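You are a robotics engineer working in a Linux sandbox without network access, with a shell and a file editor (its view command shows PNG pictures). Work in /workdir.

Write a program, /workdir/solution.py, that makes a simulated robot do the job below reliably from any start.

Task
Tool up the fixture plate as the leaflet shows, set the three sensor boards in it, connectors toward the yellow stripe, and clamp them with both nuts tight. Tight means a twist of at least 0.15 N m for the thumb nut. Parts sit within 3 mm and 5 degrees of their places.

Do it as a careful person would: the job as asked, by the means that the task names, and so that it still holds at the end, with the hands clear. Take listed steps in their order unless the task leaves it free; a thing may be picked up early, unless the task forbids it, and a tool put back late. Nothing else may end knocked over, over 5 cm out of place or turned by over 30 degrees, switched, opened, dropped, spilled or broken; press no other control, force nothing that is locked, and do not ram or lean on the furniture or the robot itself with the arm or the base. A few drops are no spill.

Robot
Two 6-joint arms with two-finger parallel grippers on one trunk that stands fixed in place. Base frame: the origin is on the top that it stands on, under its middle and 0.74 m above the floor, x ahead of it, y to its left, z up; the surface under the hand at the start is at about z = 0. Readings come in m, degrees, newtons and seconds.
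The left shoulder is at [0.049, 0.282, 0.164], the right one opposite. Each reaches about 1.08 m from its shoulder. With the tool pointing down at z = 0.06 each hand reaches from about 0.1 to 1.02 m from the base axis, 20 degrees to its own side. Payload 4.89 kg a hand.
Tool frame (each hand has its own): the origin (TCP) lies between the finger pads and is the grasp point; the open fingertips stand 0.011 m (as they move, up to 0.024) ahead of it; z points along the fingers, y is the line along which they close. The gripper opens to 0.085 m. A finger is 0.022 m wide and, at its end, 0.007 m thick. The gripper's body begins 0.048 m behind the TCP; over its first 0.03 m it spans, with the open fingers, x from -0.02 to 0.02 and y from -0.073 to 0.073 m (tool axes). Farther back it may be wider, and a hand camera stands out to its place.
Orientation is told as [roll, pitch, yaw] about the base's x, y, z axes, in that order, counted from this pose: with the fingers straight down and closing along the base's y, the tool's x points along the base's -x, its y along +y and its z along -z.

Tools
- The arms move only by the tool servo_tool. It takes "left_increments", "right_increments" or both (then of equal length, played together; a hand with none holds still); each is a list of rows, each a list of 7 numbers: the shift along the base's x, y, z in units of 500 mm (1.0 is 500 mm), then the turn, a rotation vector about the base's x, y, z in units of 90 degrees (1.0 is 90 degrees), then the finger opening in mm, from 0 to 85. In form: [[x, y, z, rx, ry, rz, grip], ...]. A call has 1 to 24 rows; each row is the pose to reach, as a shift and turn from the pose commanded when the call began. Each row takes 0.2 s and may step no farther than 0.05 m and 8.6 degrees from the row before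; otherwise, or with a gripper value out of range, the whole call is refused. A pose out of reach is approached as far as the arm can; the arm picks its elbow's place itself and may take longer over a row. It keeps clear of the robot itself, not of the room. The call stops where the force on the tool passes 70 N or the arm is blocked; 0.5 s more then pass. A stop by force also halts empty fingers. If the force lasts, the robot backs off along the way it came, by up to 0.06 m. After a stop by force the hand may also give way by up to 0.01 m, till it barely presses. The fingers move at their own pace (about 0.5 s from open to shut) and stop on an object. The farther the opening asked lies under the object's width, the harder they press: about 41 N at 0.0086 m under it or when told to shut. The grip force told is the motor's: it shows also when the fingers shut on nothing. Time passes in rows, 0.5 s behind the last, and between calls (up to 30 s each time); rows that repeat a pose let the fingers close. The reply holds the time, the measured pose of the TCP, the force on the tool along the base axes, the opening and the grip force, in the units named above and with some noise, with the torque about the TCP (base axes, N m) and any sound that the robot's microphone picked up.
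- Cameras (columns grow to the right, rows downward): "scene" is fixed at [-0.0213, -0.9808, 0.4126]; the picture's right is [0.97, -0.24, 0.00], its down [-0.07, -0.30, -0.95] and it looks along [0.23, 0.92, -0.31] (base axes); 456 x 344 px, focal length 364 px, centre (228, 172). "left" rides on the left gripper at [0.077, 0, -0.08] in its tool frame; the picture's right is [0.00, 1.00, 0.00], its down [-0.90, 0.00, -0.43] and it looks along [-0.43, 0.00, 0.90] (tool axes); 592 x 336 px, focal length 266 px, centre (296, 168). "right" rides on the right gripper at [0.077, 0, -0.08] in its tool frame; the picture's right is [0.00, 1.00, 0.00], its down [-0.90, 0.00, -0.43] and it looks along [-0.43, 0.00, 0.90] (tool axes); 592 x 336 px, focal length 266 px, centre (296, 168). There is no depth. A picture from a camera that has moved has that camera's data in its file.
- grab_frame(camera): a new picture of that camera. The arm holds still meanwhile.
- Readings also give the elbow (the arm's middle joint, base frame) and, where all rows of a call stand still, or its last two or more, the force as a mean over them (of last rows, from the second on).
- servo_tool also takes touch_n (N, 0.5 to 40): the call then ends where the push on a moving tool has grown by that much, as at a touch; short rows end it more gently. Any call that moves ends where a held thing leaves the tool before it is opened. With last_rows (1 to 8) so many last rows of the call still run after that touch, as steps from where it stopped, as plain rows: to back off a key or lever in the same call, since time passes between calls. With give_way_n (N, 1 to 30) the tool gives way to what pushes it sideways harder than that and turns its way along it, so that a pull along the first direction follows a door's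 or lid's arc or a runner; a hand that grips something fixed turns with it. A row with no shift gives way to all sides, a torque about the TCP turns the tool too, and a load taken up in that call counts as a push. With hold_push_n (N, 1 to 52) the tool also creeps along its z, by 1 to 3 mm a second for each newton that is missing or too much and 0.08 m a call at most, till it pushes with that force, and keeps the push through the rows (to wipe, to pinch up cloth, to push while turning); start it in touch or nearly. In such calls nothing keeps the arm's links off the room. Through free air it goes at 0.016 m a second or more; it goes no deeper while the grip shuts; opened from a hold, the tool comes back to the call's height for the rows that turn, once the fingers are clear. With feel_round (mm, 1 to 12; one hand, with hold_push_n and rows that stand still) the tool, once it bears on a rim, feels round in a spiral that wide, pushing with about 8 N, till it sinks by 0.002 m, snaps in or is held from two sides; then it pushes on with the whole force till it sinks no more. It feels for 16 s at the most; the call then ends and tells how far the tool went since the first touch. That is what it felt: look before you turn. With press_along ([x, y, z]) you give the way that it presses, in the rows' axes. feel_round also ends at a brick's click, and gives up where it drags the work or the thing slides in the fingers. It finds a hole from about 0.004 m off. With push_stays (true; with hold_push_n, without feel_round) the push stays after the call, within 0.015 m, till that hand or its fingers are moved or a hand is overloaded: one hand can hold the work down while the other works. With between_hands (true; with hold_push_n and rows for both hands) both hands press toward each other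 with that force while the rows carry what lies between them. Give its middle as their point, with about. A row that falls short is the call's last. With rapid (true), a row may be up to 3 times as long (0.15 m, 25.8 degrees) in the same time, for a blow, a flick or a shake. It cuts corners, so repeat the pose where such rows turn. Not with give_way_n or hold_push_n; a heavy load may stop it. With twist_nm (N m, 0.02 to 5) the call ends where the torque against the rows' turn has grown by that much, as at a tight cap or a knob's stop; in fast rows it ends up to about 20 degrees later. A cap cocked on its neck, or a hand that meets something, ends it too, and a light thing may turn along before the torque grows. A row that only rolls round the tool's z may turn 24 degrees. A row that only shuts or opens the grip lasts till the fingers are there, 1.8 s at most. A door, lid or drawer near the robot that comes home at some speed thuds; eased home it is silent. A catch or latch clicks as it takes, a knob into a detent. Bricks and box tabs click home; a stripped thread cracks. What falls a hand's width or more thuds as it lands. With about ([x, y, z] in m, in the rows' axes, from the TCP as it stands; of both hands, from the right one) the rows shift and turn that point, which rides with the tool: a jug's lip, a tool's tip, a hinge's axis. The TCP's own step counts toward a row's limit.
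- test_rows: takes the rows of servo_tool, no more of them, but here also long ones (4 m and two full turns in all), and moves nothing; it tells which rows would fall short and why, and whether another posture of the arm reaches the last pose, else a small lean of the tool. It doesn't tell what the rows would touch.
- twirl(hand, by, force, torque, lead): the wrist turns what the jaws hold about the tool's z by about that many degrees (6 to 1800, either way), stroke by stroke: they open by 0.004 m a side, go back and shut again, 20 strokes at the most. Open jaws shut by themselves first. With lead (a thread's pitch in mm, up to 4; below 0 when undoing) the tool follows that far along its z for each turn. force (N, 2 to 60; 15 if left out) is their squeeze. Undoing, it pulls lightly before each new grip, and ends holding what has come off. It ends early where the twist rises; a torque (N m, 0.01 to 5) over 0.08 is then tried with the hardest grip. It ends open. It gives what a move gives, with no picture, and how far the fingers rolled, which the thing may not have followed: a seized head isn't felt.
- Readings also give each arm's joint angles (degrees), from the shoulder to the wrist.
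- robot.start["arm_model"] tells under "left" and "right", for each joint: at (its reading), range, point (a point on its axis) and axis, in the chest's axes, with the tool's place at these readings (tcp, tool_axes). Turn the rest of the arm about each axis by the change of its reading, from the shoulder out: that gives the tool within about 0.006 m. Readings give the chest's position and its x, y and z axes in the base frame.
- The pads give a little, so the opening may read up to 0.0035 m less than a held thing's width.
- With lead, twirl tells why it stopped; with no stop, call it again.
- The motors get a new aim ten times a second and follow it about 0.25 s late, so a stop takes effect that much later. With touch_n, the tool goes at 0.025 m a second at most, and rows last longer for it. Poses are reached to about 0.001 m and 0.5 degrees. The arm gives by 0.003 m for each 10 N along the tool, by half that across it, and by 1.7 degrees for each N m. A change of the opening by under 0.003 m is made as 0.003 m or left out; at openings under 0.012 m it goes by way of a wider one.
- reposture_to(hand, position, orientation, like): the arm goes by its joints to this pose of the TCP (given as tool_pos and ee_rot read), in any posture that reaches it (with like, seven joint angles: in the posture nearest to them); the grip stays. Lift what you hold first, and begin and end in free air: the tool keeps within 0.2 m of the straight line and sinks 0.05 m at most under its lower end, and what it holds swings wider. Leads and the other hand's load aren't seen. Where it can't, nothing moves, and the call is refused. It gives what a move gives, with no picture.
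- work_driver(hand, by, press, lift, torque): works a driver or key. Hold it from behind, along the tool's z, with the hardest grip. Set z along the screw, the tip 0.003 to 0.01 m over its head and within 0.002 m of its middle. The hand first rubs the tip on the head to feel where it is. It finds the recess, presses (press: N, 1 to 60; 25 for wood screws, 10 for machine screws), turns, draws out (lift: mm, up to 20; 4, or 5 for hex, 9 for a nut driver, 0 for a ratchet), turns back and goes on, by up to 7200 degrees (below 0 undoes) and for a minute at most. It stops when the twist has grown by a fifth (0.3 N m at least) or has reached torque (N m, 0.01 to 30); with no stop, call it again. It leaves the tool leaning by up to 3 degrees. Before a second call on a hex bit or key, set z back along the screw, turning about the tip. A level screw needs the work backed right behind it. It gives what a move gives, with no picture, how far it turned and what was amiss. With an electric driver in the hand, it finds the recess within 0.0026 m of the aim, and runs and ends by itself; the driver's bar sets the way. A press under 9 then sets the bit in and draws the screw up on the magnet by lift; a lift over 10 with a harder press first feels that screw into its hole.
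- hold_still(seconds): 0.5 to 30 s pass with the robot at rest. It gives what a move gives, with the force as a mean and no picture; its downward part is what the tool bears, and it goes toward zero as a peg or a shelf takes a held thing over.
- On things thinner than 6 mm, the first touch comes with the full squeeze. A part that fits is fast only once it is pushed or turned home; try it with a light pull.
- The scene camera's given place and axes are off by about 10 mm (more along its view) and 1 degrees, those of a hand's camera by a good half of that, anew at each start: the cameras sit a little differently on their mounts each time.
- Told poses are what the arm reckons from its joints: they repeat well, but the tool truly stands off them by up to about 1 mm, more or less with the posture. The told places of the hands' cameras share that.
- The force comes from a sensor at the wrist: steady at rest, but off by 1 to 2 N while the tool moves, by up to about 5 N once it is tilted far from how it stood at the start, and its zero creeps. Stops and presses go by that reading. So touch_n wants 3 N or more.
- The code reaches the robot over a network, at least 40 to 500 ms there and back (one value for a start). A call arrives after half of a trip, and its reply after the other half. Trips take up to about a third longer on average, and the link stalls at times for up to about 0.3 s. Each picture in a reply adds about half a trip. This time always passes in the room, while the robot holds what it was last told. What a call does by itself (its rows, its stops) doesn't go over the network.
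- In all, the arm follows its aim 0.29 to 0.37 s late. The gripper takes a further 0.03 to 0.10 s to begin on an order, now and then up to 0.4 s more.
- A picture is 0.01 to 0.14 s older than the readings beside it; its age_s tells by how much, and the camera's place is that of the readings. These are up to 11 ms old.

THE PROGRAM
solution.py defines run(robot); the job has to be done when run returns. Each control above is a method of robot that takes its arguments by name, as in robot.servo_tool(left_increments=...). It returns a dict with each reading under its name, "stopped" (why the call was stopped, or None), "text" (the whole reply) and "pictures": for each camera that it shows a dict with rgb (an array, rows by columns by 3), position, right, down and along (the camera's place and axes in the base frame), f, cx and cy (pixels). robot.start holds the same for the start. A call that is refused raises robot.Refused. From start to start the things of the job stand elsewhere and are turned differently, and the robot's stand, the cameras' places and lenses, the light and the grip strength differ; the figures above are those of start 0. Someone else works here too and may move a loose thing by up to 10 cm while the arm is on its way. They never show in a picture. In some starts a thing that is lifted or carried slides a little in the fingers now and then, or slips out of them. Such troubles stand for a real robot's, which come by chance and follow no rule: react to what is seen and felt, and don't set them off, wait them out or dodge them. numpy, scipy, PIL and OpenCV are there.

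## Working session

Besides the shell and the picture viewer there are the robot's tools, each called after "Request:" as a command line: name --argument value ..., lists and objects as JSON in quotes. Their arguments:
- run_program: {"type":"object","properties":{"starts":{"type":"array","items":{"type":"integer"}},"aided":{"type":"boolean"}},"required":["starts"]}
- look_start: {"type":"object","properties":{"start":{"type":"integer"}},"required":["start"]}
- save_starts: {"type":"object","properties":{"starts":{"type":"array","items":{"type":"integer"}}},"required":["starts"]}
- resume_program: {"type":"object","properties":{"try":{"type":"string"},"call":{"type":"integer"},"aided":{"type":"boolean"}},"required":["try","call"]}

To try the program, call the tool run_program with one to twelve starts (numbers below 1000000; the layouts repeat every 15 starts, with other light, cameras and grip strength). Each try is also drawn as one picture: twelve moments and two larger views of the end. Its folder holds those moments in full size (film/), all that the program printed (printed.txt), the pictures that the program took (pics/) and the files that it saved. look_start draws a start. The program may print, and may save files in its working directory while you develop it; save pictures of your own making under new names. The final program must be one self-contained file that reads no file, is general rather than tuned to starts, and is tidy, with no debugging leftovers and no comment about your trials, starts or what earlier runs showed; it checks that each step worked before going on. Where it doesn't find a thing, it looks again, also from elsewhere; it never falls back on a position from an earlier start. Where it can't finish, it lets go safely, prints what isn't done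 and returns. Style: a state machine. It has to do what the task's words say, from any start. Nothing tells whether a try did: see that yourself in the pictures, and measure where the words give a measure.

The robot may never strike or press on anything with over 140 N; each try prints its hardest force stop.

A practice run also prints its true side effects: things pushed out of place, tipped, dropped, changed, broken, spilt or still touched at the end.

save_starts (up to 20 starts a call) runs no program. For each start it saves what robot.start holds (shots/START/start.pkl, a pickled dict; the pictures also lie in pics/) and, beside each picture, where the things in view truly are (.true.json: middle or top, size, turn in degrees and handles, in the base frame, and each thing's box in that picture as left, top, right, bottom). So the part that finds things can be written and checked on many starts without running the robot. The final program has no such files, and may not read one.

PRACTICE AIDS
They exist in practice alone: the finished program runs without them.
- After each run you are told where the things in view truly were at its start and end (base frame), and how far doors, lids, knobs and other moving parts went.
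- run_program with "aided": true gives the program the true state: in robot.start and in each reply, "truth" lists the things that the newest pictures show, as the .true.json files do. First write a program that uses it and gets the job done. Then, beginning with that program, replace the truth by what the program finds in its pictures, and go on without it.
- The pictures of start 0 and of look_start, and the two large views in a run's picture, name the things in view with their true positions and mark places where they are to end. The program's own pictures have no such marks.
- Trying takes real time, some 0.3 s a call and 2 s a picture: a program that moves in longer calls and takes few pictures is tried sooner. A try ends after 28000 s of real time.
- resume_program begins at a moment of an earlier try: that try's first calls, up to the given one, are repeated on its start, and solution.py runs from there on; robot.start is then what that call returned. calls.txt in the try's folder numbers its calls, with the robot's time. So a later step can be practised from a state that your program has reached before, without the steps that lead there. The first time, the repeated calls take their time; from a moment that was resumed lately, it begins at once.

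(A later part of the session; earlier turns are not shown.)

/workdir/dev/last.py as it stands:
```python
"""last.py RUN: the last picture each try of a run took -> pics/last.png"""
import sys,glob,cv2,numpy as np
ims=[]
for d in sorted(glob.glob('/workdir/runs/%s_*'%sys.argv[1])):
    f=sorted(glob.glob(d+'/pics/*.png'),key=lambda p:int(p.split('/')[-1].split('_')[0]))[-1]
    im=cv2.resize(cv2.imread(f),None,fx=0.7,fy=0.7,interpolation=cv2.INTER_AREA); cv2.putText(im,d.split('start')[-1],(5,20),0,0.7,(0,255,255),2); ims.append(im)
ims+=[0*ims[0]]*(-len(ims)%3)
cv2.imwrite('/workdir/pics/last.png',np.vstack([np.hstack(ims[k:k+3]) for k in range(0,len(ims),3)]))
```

Request:
run_program --starts '[87,7003,44999,333334,600002,845105]'

```text
start 87: the program ran to its end; ended at 1493 s after 555 calls; force stops 0; side effects: none; picture: runs/053_start87/film.png
truly, at the start (base frame, m): support pin middle [0.384, -0.154, 0.012], turned -98.0 degrees; stop block middle [0.005, 0.195, 0.011], turned -135.0 degrees; stop block middle [0.444, 0.207, 0.011], turned -133.0 degrees; sensor board middle [0.298, 0.381, 0.006], turned 99.0 degrees; stop block middle [0.411, -0.004, 0.011], turned -71.0 degrees; stop block middle [0.346, 0.128, 0.011], turned 147.0 degrees; stop block middle [0.352, 0.231, 0.011], turned 49.0 degrees; stop block middle [0.439, 0.102, 0.011], turned -37.0 degrees; sensor board middle [0.427, 0.354, 0.006], turned -9.0 degrees; hold-down bar middle [0.092, -0.287, 0.008], turned 163.0 degrees; spacer sleeve middle [0.431, -0.395, 0.01], turned -160.0 degrees; thumb nut middle [0.393, -0.231, 0.01], turned -161.0 degrees; black antistatic tote middle [0.56, 0.34, 0.028], turned -90.0 degrees; leaflet middle [0.591, -0.059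, 0.133], turned -90.0 degrees; price list book middle [0.56, -0.51, 0.008], turned -84.0 degrees; board rest middle [0.215, 0.23, 0.009], turned -90.0 degrees
truly, at the end (base frame, m): stop block middle [0.208, -0.172, 0.053], turned -90.0 degrees; stop block middle [0.302, -0.172, 0.053], turned 90.0 degrees; sensor board middle [0.255, -0.009, 0.062], turned -90.0 degrees; stop block middle [0.208, -0.09, 0.053], turned -90.0 degrees; stop block middle [0.302, -0.09, 0.053], turned 90.0 degrees; sensor board middle [0.254, -0.172, 0.062], turned -90.0 degrees; stop block middle [0.302, -0.008, 0.053], turned 90.0 degrees; stop block middle [0.208, -0.008, 0.053], turned -90.0 degrees; sensor board middle [0.255, -0.09, 0.062], turned -90.0 degrees; hold-down bar middle [0.255, -0.091, 0.066], turned -90.0 degrees; spacer sleeve middle [0.255, 0.047, 0.052], turned -104.0 degrees; thumb nut middle [0.255, -0.227, 0.083], turned 14.0 degrees; thumb nut middle [0.255, 0.047, 0.083], turned 179.0 degrees
A pin is in its seat.
A pin is in its seat.
A pin is in its seat.
A block is in its seat.
A block is in its seat.
A block is in its seat.
A block is in its seat.
A block is in its seat.
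A block is in its seat.
A board is in its seat.
A board is in its seat.
A board is set down to be taken again.
A board is in its seat.
A sleeve is in its seat.
A sleeve is set down to be taken again.
A sleeve is in its seat.
A bar is set down to be taken again.
A bar is in its seat.
A nut is in its seat.
A nut is in its seat.
The job is done.

start 7003: the program ran to its end; ended at 1321 s after 469 calls; force stops 0; side effects: none; picture: runs/053_start7003/film.png
truly, at the start (base frame, m): support pin middle [0.416, -0.517, 0.012], turned -122.0 degrees; stop block middle [0.426, -0.088, 0.011], turned 38.0 degrees; sensor board middle [0.398, 0.172, 0.006], turned 123.0 degrees; support pin middle [0.422, -0.23, 0.012], turned -40.0 degrees; stop block middle [0.434, 0.052, 0.011], turned 90.0 degrees; stop block middle [0.462, 0.281, 0.011], turned 105.0 degrees; stop block middle [0.108, 0.224, 0.011], turned 103.0 degrees; stop block middle [0.416, 0.452, 0.011], turned 124.0 degrees; hold-down bar middle [0.362, -0.324, 0.008], turned 2.0 degrees; spacer sleeve middle [0.382, -0.441, 0.01], turned 124.0 degrees; spacer sleeve middle [0.349, -0.484, 0.01], turned 148.0 degrees; thumb nut middle [0.496, -0.178, 0.01], turned -78.0 degrees; thumb nut middle [0.314, -0.387, 0.01], turned -140.0 degrees; leaflet middle [0.64, -0.035, 0.133], turned -90.0 degrees; black antistatic tote middle [0.61, 0.34, 0.028], turned -90.0 degrees; price list book middle [0.61, -0.51, 0.008], turned -84.0 degrees
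truly, at the end (base frame, m): stop block middle [0.258, -0.172, 0.053], turned -90.0 degrees; stop block middle [0.258, -0.008, 0.053], turned -90.0 degrees; sensor board middle [0.306, -0.008, 0.062], turned -90.0 degrees; stop block middle [0.352, -0.09, 0.053], turned 90.0 degrees; stop block middle [0.352, -0.008, 0.053], turned 90.0 degrees; sensor board middle [0.305, -0.172, 0.062], turned -90.0 degrees; stop block middle [0.352, -0.172, 0.053], turned 90.0 degrees; stop block middle [0.258, -0.09, 0.053], turned -90.0 degrees; sensor board middle [0.306, -0.09, 0.062], turned -90.0 degrees; hold-down bar middle [0.305, -0.089, 0.066], turned 90.0 degrees; thumb nut middle [0.305, -0.227, 0.083], turned -111.0 degrees; thumb nut middle [0.305, 0.047, 0.083], turned -140.0 degrees
A pin is in its seat.
A pin is in its seat.
A pin is in its seat.
A block is in its seat.
A block is in its seat.
A block is in its seat.
A block is in its seat.
A block is in its seat.
A block is in its seat.
A board is in its seat.
A board is in its seat.
A board is in its seat.
A sleeve is in its seat.
A sleeve is in its seat.
A bar is in its seat.
A nut is in its seat.
A nut is in its seat.
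The job is done.

start 44999: the program ran to its end; ended at 1655 s after 581 calls; force stops 0; side effects: none; picture: runs/053_start44999/film.png
truly, at the start (base frame, m): support pin middle [0.458, -0.058, 0.012], turned -95.0 degrees; stop block middle [0.48, -0.198, 0.011], turned -80.0 degrees; stop block middle [0.459, 0.009, 0.011], turned 58.0 degrees; support pin middle [0.316, -0.39, 0.012], turned -31.0 degrees; stop block middle [0.368, 0.223, 0.011], turned 143.0 degrees; stop block middle [0.459, 0.153, 0.011], turned 117.0 degrees; sensor board middle [0.441, 0.075, 0.006], turned -143.0 degrees; support pin middle [0.362, -0.421, 0.012], turned -125.0 degrees; stop block middle [0.484, 0.262, 0.011], turned -133.0 degrees; hold-down bar middle [0.343, -0.325, 0.008], turned 7.0 degrees; spacer sleeve middle [0.081, -0.541, 0.01], turned 25.0 degrees; spacer sleeve middle [0.428, -0.402, 0.01], turned -118.0 degrees; thumb nut middle [0.361, -0.47, 0.01], turned 64.0 degrees; thumb nut middle [0.177, -0.392, 0.01], turned -142.0 degrees; leaflet middle [0.639, -0.078, 0.133], turned -89.0 degrees; black antistatic tote middle [0.61, 0.29, 0.028], turned -90.0 degrees
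truly, at the end (base frame, m): stop block middle [0.258, -0.222, 0.053], turned -90.0 degrees; stop block middle [0.352, -0.222, 0.053], turned 90.0 degrees; sensor board middle [0.304, -0.14, 0.062], turned -90.0 degrees; stop block middle [0.352, -0.058, 0.053], turned 90.0 degrees; stop block middle [0.352, -0.14, 0.053], turned 90.0 degrees; sensor board middle [0.304, -0.058, 0.062], turned -90.0 degrees; stop block middle [0.258, -0.058, 0.053], turned -90.0 degrees; stop block middle [0.258, -0.14, 0.053], turned -90.0 degrees; sensor board middle [0.305, -0.222, 0.062], turned -90.0 degrees; hold-down bar middle [0.305, -0.14, 0.066], turned 90.0 degrees; thumb nut middle [0.305, -0.277, 0.083], turned 74.0 degrees; thumb nut middle [0.305, -0.003, 0.083], turned -122.0 degrees
A pin is in its seat.
A pin is in its seat.
A pin is in its seat.
A block is in its seat.
A block is in its seat.
A block is in its seat.
A block is in its seat.
A block does not show under the hand.
A block is in its seat.
A block is in its seat.
A board is in its seat.
A board is in its seat.
A board is in its seat.
A sleeve is in its seat.
A sleeve is set down to be taken again.
A sleeve is in its seat.
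A bar is set down to be taken again.
A bar is in its seat.
A nut is in its seat.
A nut is set down to be taken again.
A nut is in its seat.
The job is done.

start 333334: the program ran to its end; ended at 1634 s after 616 calls; force stops 0; side effects: none; picture: runs/053_start333334/film.png
truly, at the start (base frame, m): support pin middle [0.259, -0.39, 0.012], turned -173.0 degrees; stop block middle [0.389, 0.212, 0.011], turned 162.0 degrees; stop block middle [0.103, -0.131, 0.011], turned 117.0 degrees; sensor board middle [0.243, 0.263, 0.02], turned -104.0 degrees; support pin middle [0.381, -0.485, 0.012], turned -127.0 degrees; stop block middle [0.195, 0.219, 0.011], turned 117.0 degrees; stop block middle [0.167, 0.077, 0.011], turned -140.0 degrees; sensor board middle [0.183, 0.135, 0.009], turned -108.0 degrees; support pin middle [0.31, -0.544, 0.012], turned -159.0 degrees; stop block middle [0.416, 0.332, 0.011], turned -9.0 degrees; sensor board middle [0.487, 0.082, 0.006], turned -17.0 degrees; hold-down bar middle [0.252, -0.331, 0.008], turned 2.0 degrees; spacer sleeve middle [0.376, -0.412, 0.01], turned -31.0 degrees; spacer sleeve middle [0.318, -0.421, 0.01], turned 91.0 degrees; thumb nut middle [0.432, -0.283, 0.01], turned -176.0 degrees; thumb nut middle [0.444, -0.418, 0.01], turned 133.0 degrees
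truly, at the end (base frame, m): stop block middle [0.352, -0.222, 0.053], turned 90.0 degrees; sensor board middle [0.306, -0.14, 0.062], turned -90.0 degrees; stop block middle [0.352, -0.14, 0.053], turned 90.0 degrees; stop block middle [0.258, -0.058, 0.053], turned -90.0 degrees; sensor board middle [0.305, -0.058, 0.062], turned -90.0 degrees; stop block middle [0.258, -0.14, 0.053], turned -90.0 degrees; stop block middle [0.258, -0.222, 0.053], turned -90.0 degrees; sensor board middle [0.305, -0.222, 0.062], turned -90.0 degrees; hold-down bar middle [0.305, -0.141, 0.066], turned 90.0 degrees; spacer sleeve middle [0.305, -0.277, 0.052], turned 91.0 degrees; thumb nut middle [0.305, -0.277, 0.083], turned 139.0 degrees; thumb nut middle [0.305, -0.003, 0.083], turned 157.0 degrees
A pin was not gripped.
A pin is in its seat.
A pin is in its seat.
A pin is set down to be taken again.
A pin is in its seat.
A block is in its seat.
A block is in its seat.
A block is in its seat.
A block is in its seat.
A block is in its seat.
A block is in its seat.
A board is in its seat.
A board is in its seat.
A board is in its seat.
A sleeve is in its seat.
A sleeve is in its seat.
A bar is in its seat.
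A nut is in its seat.
A nut is in its seat.
The job is done.

start 600002: the program ran to its end; ended at 1501 s after 570 calls; force stops 0; side effects: none; picture: runs/053_start600002/film.png
truly, at the start (base frame, m): stop block middle [0.416, 0.04, 0.011], turned -72.0 degrees; sensor board middle [0.335, 0.354, 0.006], turned 125.0 degrees; support pin middle [0.363, -0.325, 0.012], turned -6.0 degrees; stop block middle [0.271, 0.151, 0.011], turned 147.0 degrees; stop block middle [0.399, 0.225, 0.011], turned 168.0 degrees; sensor board middle [0.105, 0.278, 0.006], turned -41.0 degrees; support pin middle [0.22, -0.33, 0.012], turned 83.0 degrees; stop block middle [0.457, 0.349, 0.011], turned 99.0 degrees; stop block middle [0.484, 0.255, 0.011], turned 172.0 degrees; sensor board middle [0.453, 0.112, 0.006], turned -93.0 degrees; hold-down bar middle [0.455, -0.162, 0.008], turned -79.0 degrees; spacer sleeve middle [0.153, -0.376, 0.01], turned 24.0 degrees; thumb nut middle [0.332, -0.538, 0.01], turned 162.0 degrees; thumb nut middle [0.319, -0.413, 0.01], turned -82.0 degrees; leaflet middle [0.631, -0.134, 0.133], turned -92.0 degrees; black antistatic tote middle [0.61, 0.29, 0.028], turned -90.0 degrees
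truly, at the end (base frame, m): stop block middle [0.258, -0.14, 0.053], turned -90.0 degrees; stop block middle [0.258, -0.222, 0.053], turned -90.0 degrees; stop block middle [0.352, -0.14, 0.053], turned 90.0 degrees; sensor board middle [0.305, -0.222, 0.062], turned -90.0 degrees; stop block middle [0.258, -0.058, 0.053], turned -90.0 degrees; stop block middle [0.352, -0.222, 0.053], turned 90.0 degrees; sensor board middle [0.305, -0.141, 0.062], turned -90.0 degrees; hold-down bar middle [0.305, -0.14, 0.066], turned -90.0 degrees; spacer sleeve middle [0.305, -0.277, 0.052], turned -41.0 degrees; thumb nut middle [0.305, -0.003, 0.083], turned -139.0 degrees; thumb nut middle [0.305, -0.277, 0.083], turned -113.0 degrees
A pin is in its seat.
A pin is in its seat.
A pin is in its seat.
A block is in its seat.
A block is in its seat.
A block slipped out of the fingers.
A block is in its seat.
A block is in its seat.
A block is in its seat.
A block is in its seat.
A board is in its seat.
A board is in its seat.
A board is set down to be taken again.
A board is in its seat.
A sleeve is in its seat.
A sleeve is set down to be taken again.
A sleeve is in its seat.
A bar is in its seat.
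A nut is in its seat.
A nut is in its seat.
The job is done.

start 845105: the program ran to its end; ended at 1322 s after 494 calls; force stops 0; side effects: none; picture: runs/053_start845105/film.png
truly, at the start (base frame, m): support pin middle [0.495, -0.463, 0.012], turned -11.0 degrees; stop block middle [0.4, 0.385, 0.011], turned -137.0 degrees; stop block middle [0.456, 0.164, 0.011], turned 1.0 degrees; sensor board middle [0.18, 0.256, 0.006], turned 3.0 degrees; stop block middle [0.447, -0.055, 0.011], turned -103.0 degrees; stop block middle [0.353, 0.194, 0.011], turned 158.0 degrees; sensor board middle [0.435, 0.062, 0.006], turned 48.0 degrees; support pin middle [0.351, -0.595, 0.012], turned 141.0 degrees; stop block middle [0.489, 0.275, 0.011], turned -29.0 degrees; stop block middle [0.383, 0.271, 0.011], turned 83.0 degrees; sensor board middle [0.293, 0.352, 0.009], turned 125.0 degrees; hold-down bar middle [0.349, -0.361, 0.008], turned -12.0 degrees; spacer sleeve middle [0.215, -0.627, 0.01], turned -91.0 degrees; thumb nut middle [0.353, -0.518, 0.01], turned 142.0 degrees; thumb nut middle [0.274, -0.676, 0.01], turned -30.0 degrees; leaflet middle [0.625, -0.129, 0.133], turned -91.0 degrees
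truly, at the end (base frame, m): stop block middle [0.258, -0.222, 0.053], turned -90.0 degrees; sensor board middle [0.304, -0.222, 0.062], turned -90.0 degrees; stop block middle [0.258, -0.14, 0.053], turned -90.0 degrees; sensor board middle [0.306, -0.14, 0.062], turned -90.0 degrees; stop block middle [0.352, -0.222, 0.053], turned 90.0 degrees; hold-down bar middle [0.305, -0.139, 0.066], turned 90.0 degrees; spacer sleeve middle [0.306, -0.277, 0.052], turned 148.0 degrees
A pin is in its seat.
A pin is in its seat.
A pin is in its seat.
A block is in its seat.
A block is in its seat.
A block is in its seat.
A block is in its seat.
A block is in its seat.
A block is in its seat.
A board is in its seat.
A board is in its seat.
A board is in its seat.
A sleeve is in its seat.
A sleeve is set down to be taken again.
A sleeve is in its seat.
A bar is in its seat.
A nut is in its seat.
A nut is in its seat.
The job is done.
```

```bash
cd /workdir && python3 dev/last.py 053 && python3 -c "
import cv2,numpy as np
cv2.imwrite('pics/m.png',np.vstack([cv2.imread('pics/last051.png'),cv2.imread('pics/last.png')]))"; cmp solution.py data/final_v6.py && cmp solution.py runs/053_start87/solution.py && echo same; cat runs/05[13]_*/printed.txt | grep -v "is in its seat" | sed -E 's/^A [a-z]+ //' | sort | uniq -c; grep -c slipped runs/05[13]_*/printed.txt | grep -v ":0"; grep -n -E "^\s*#" solution.py | grep -v -- "----" | cut -c1-150
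```

```text
same
      1 Not done: 1 x sleeve not set, 1 x bar not set, 2 x nut not set.
     11 The job is done.
      3 does not show under the hand.
     21 is set down to be taken again.
      4 slipped out of the fingers.
      1 was not found.
      2 was not gripped.
runs/051_start123458/printed.txt:1
runs/051_start300/printed.txt:2
runs/053_start600002/printed.txt:1
21:# Poses
119:# The arms: joints and bulk
215:# Shapes of the plate, the parts and the hand
229:# Colour mixes that rise on crossing an edge outward.
515:# Pictures, and fitting shapes to them
800:# Moving a hand
918:# What stands on the table
922:# Each arm's foot takes up more room than it shows: a brim, under which low parts can lie.
1044:# Ways through free air
1049:# Places by which a way may lead: x, y toward the arm's own side, and the hand's yaw.
1176:# Finding the plate and the parts
1317:# The parts, their seats and the ways to grip them
1362:# The ways in which a part can lie, each as the direction in its own axes that points up.
1397:# Where the fingertips go on an upright part, the hand's yaws, the width and a cost.
1407:# The middle between two faces that can be pinched, the axis along which they lie apart, the width and a cost.
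1559:# Choosing a hand, a grip and a goal
1563:# The play of each open finger, the room that it keeps to other things, and a cost.
1566:# By how much the closing fingers may have to swivel a round part that lies on its side.
1568:# Where the hands may meet: x, height, yaw and lean.
1572:# A goal is a seat, a meeting with the other hand (which has the partner grip), or else a place on the table.
1796:# Finding a part in any stance, on the table or on other things
1977:# Measuring one part from near by
2072:# The job
2075:# Where the camera goes to survey the table: x, y toward the arm's own side, z, yaw and pitch.
2079:# From where it views the plate to find its own place on the hand: reach, yaw and pitch.
2085:# Twists of a nut in N m: where running it down ends, the least that counts as tight, and the most that it is given.
```

View /workdir/pics/m.png

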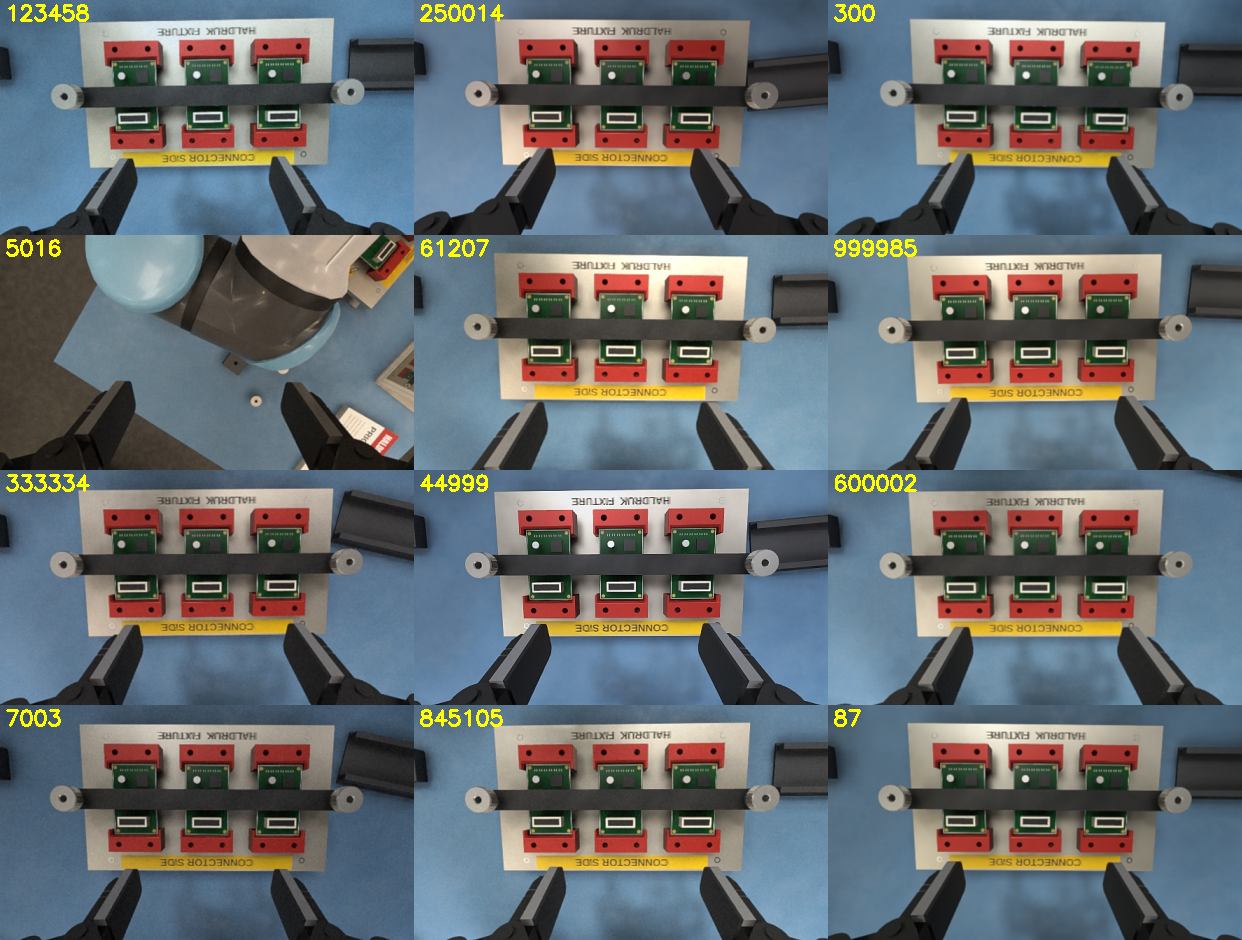

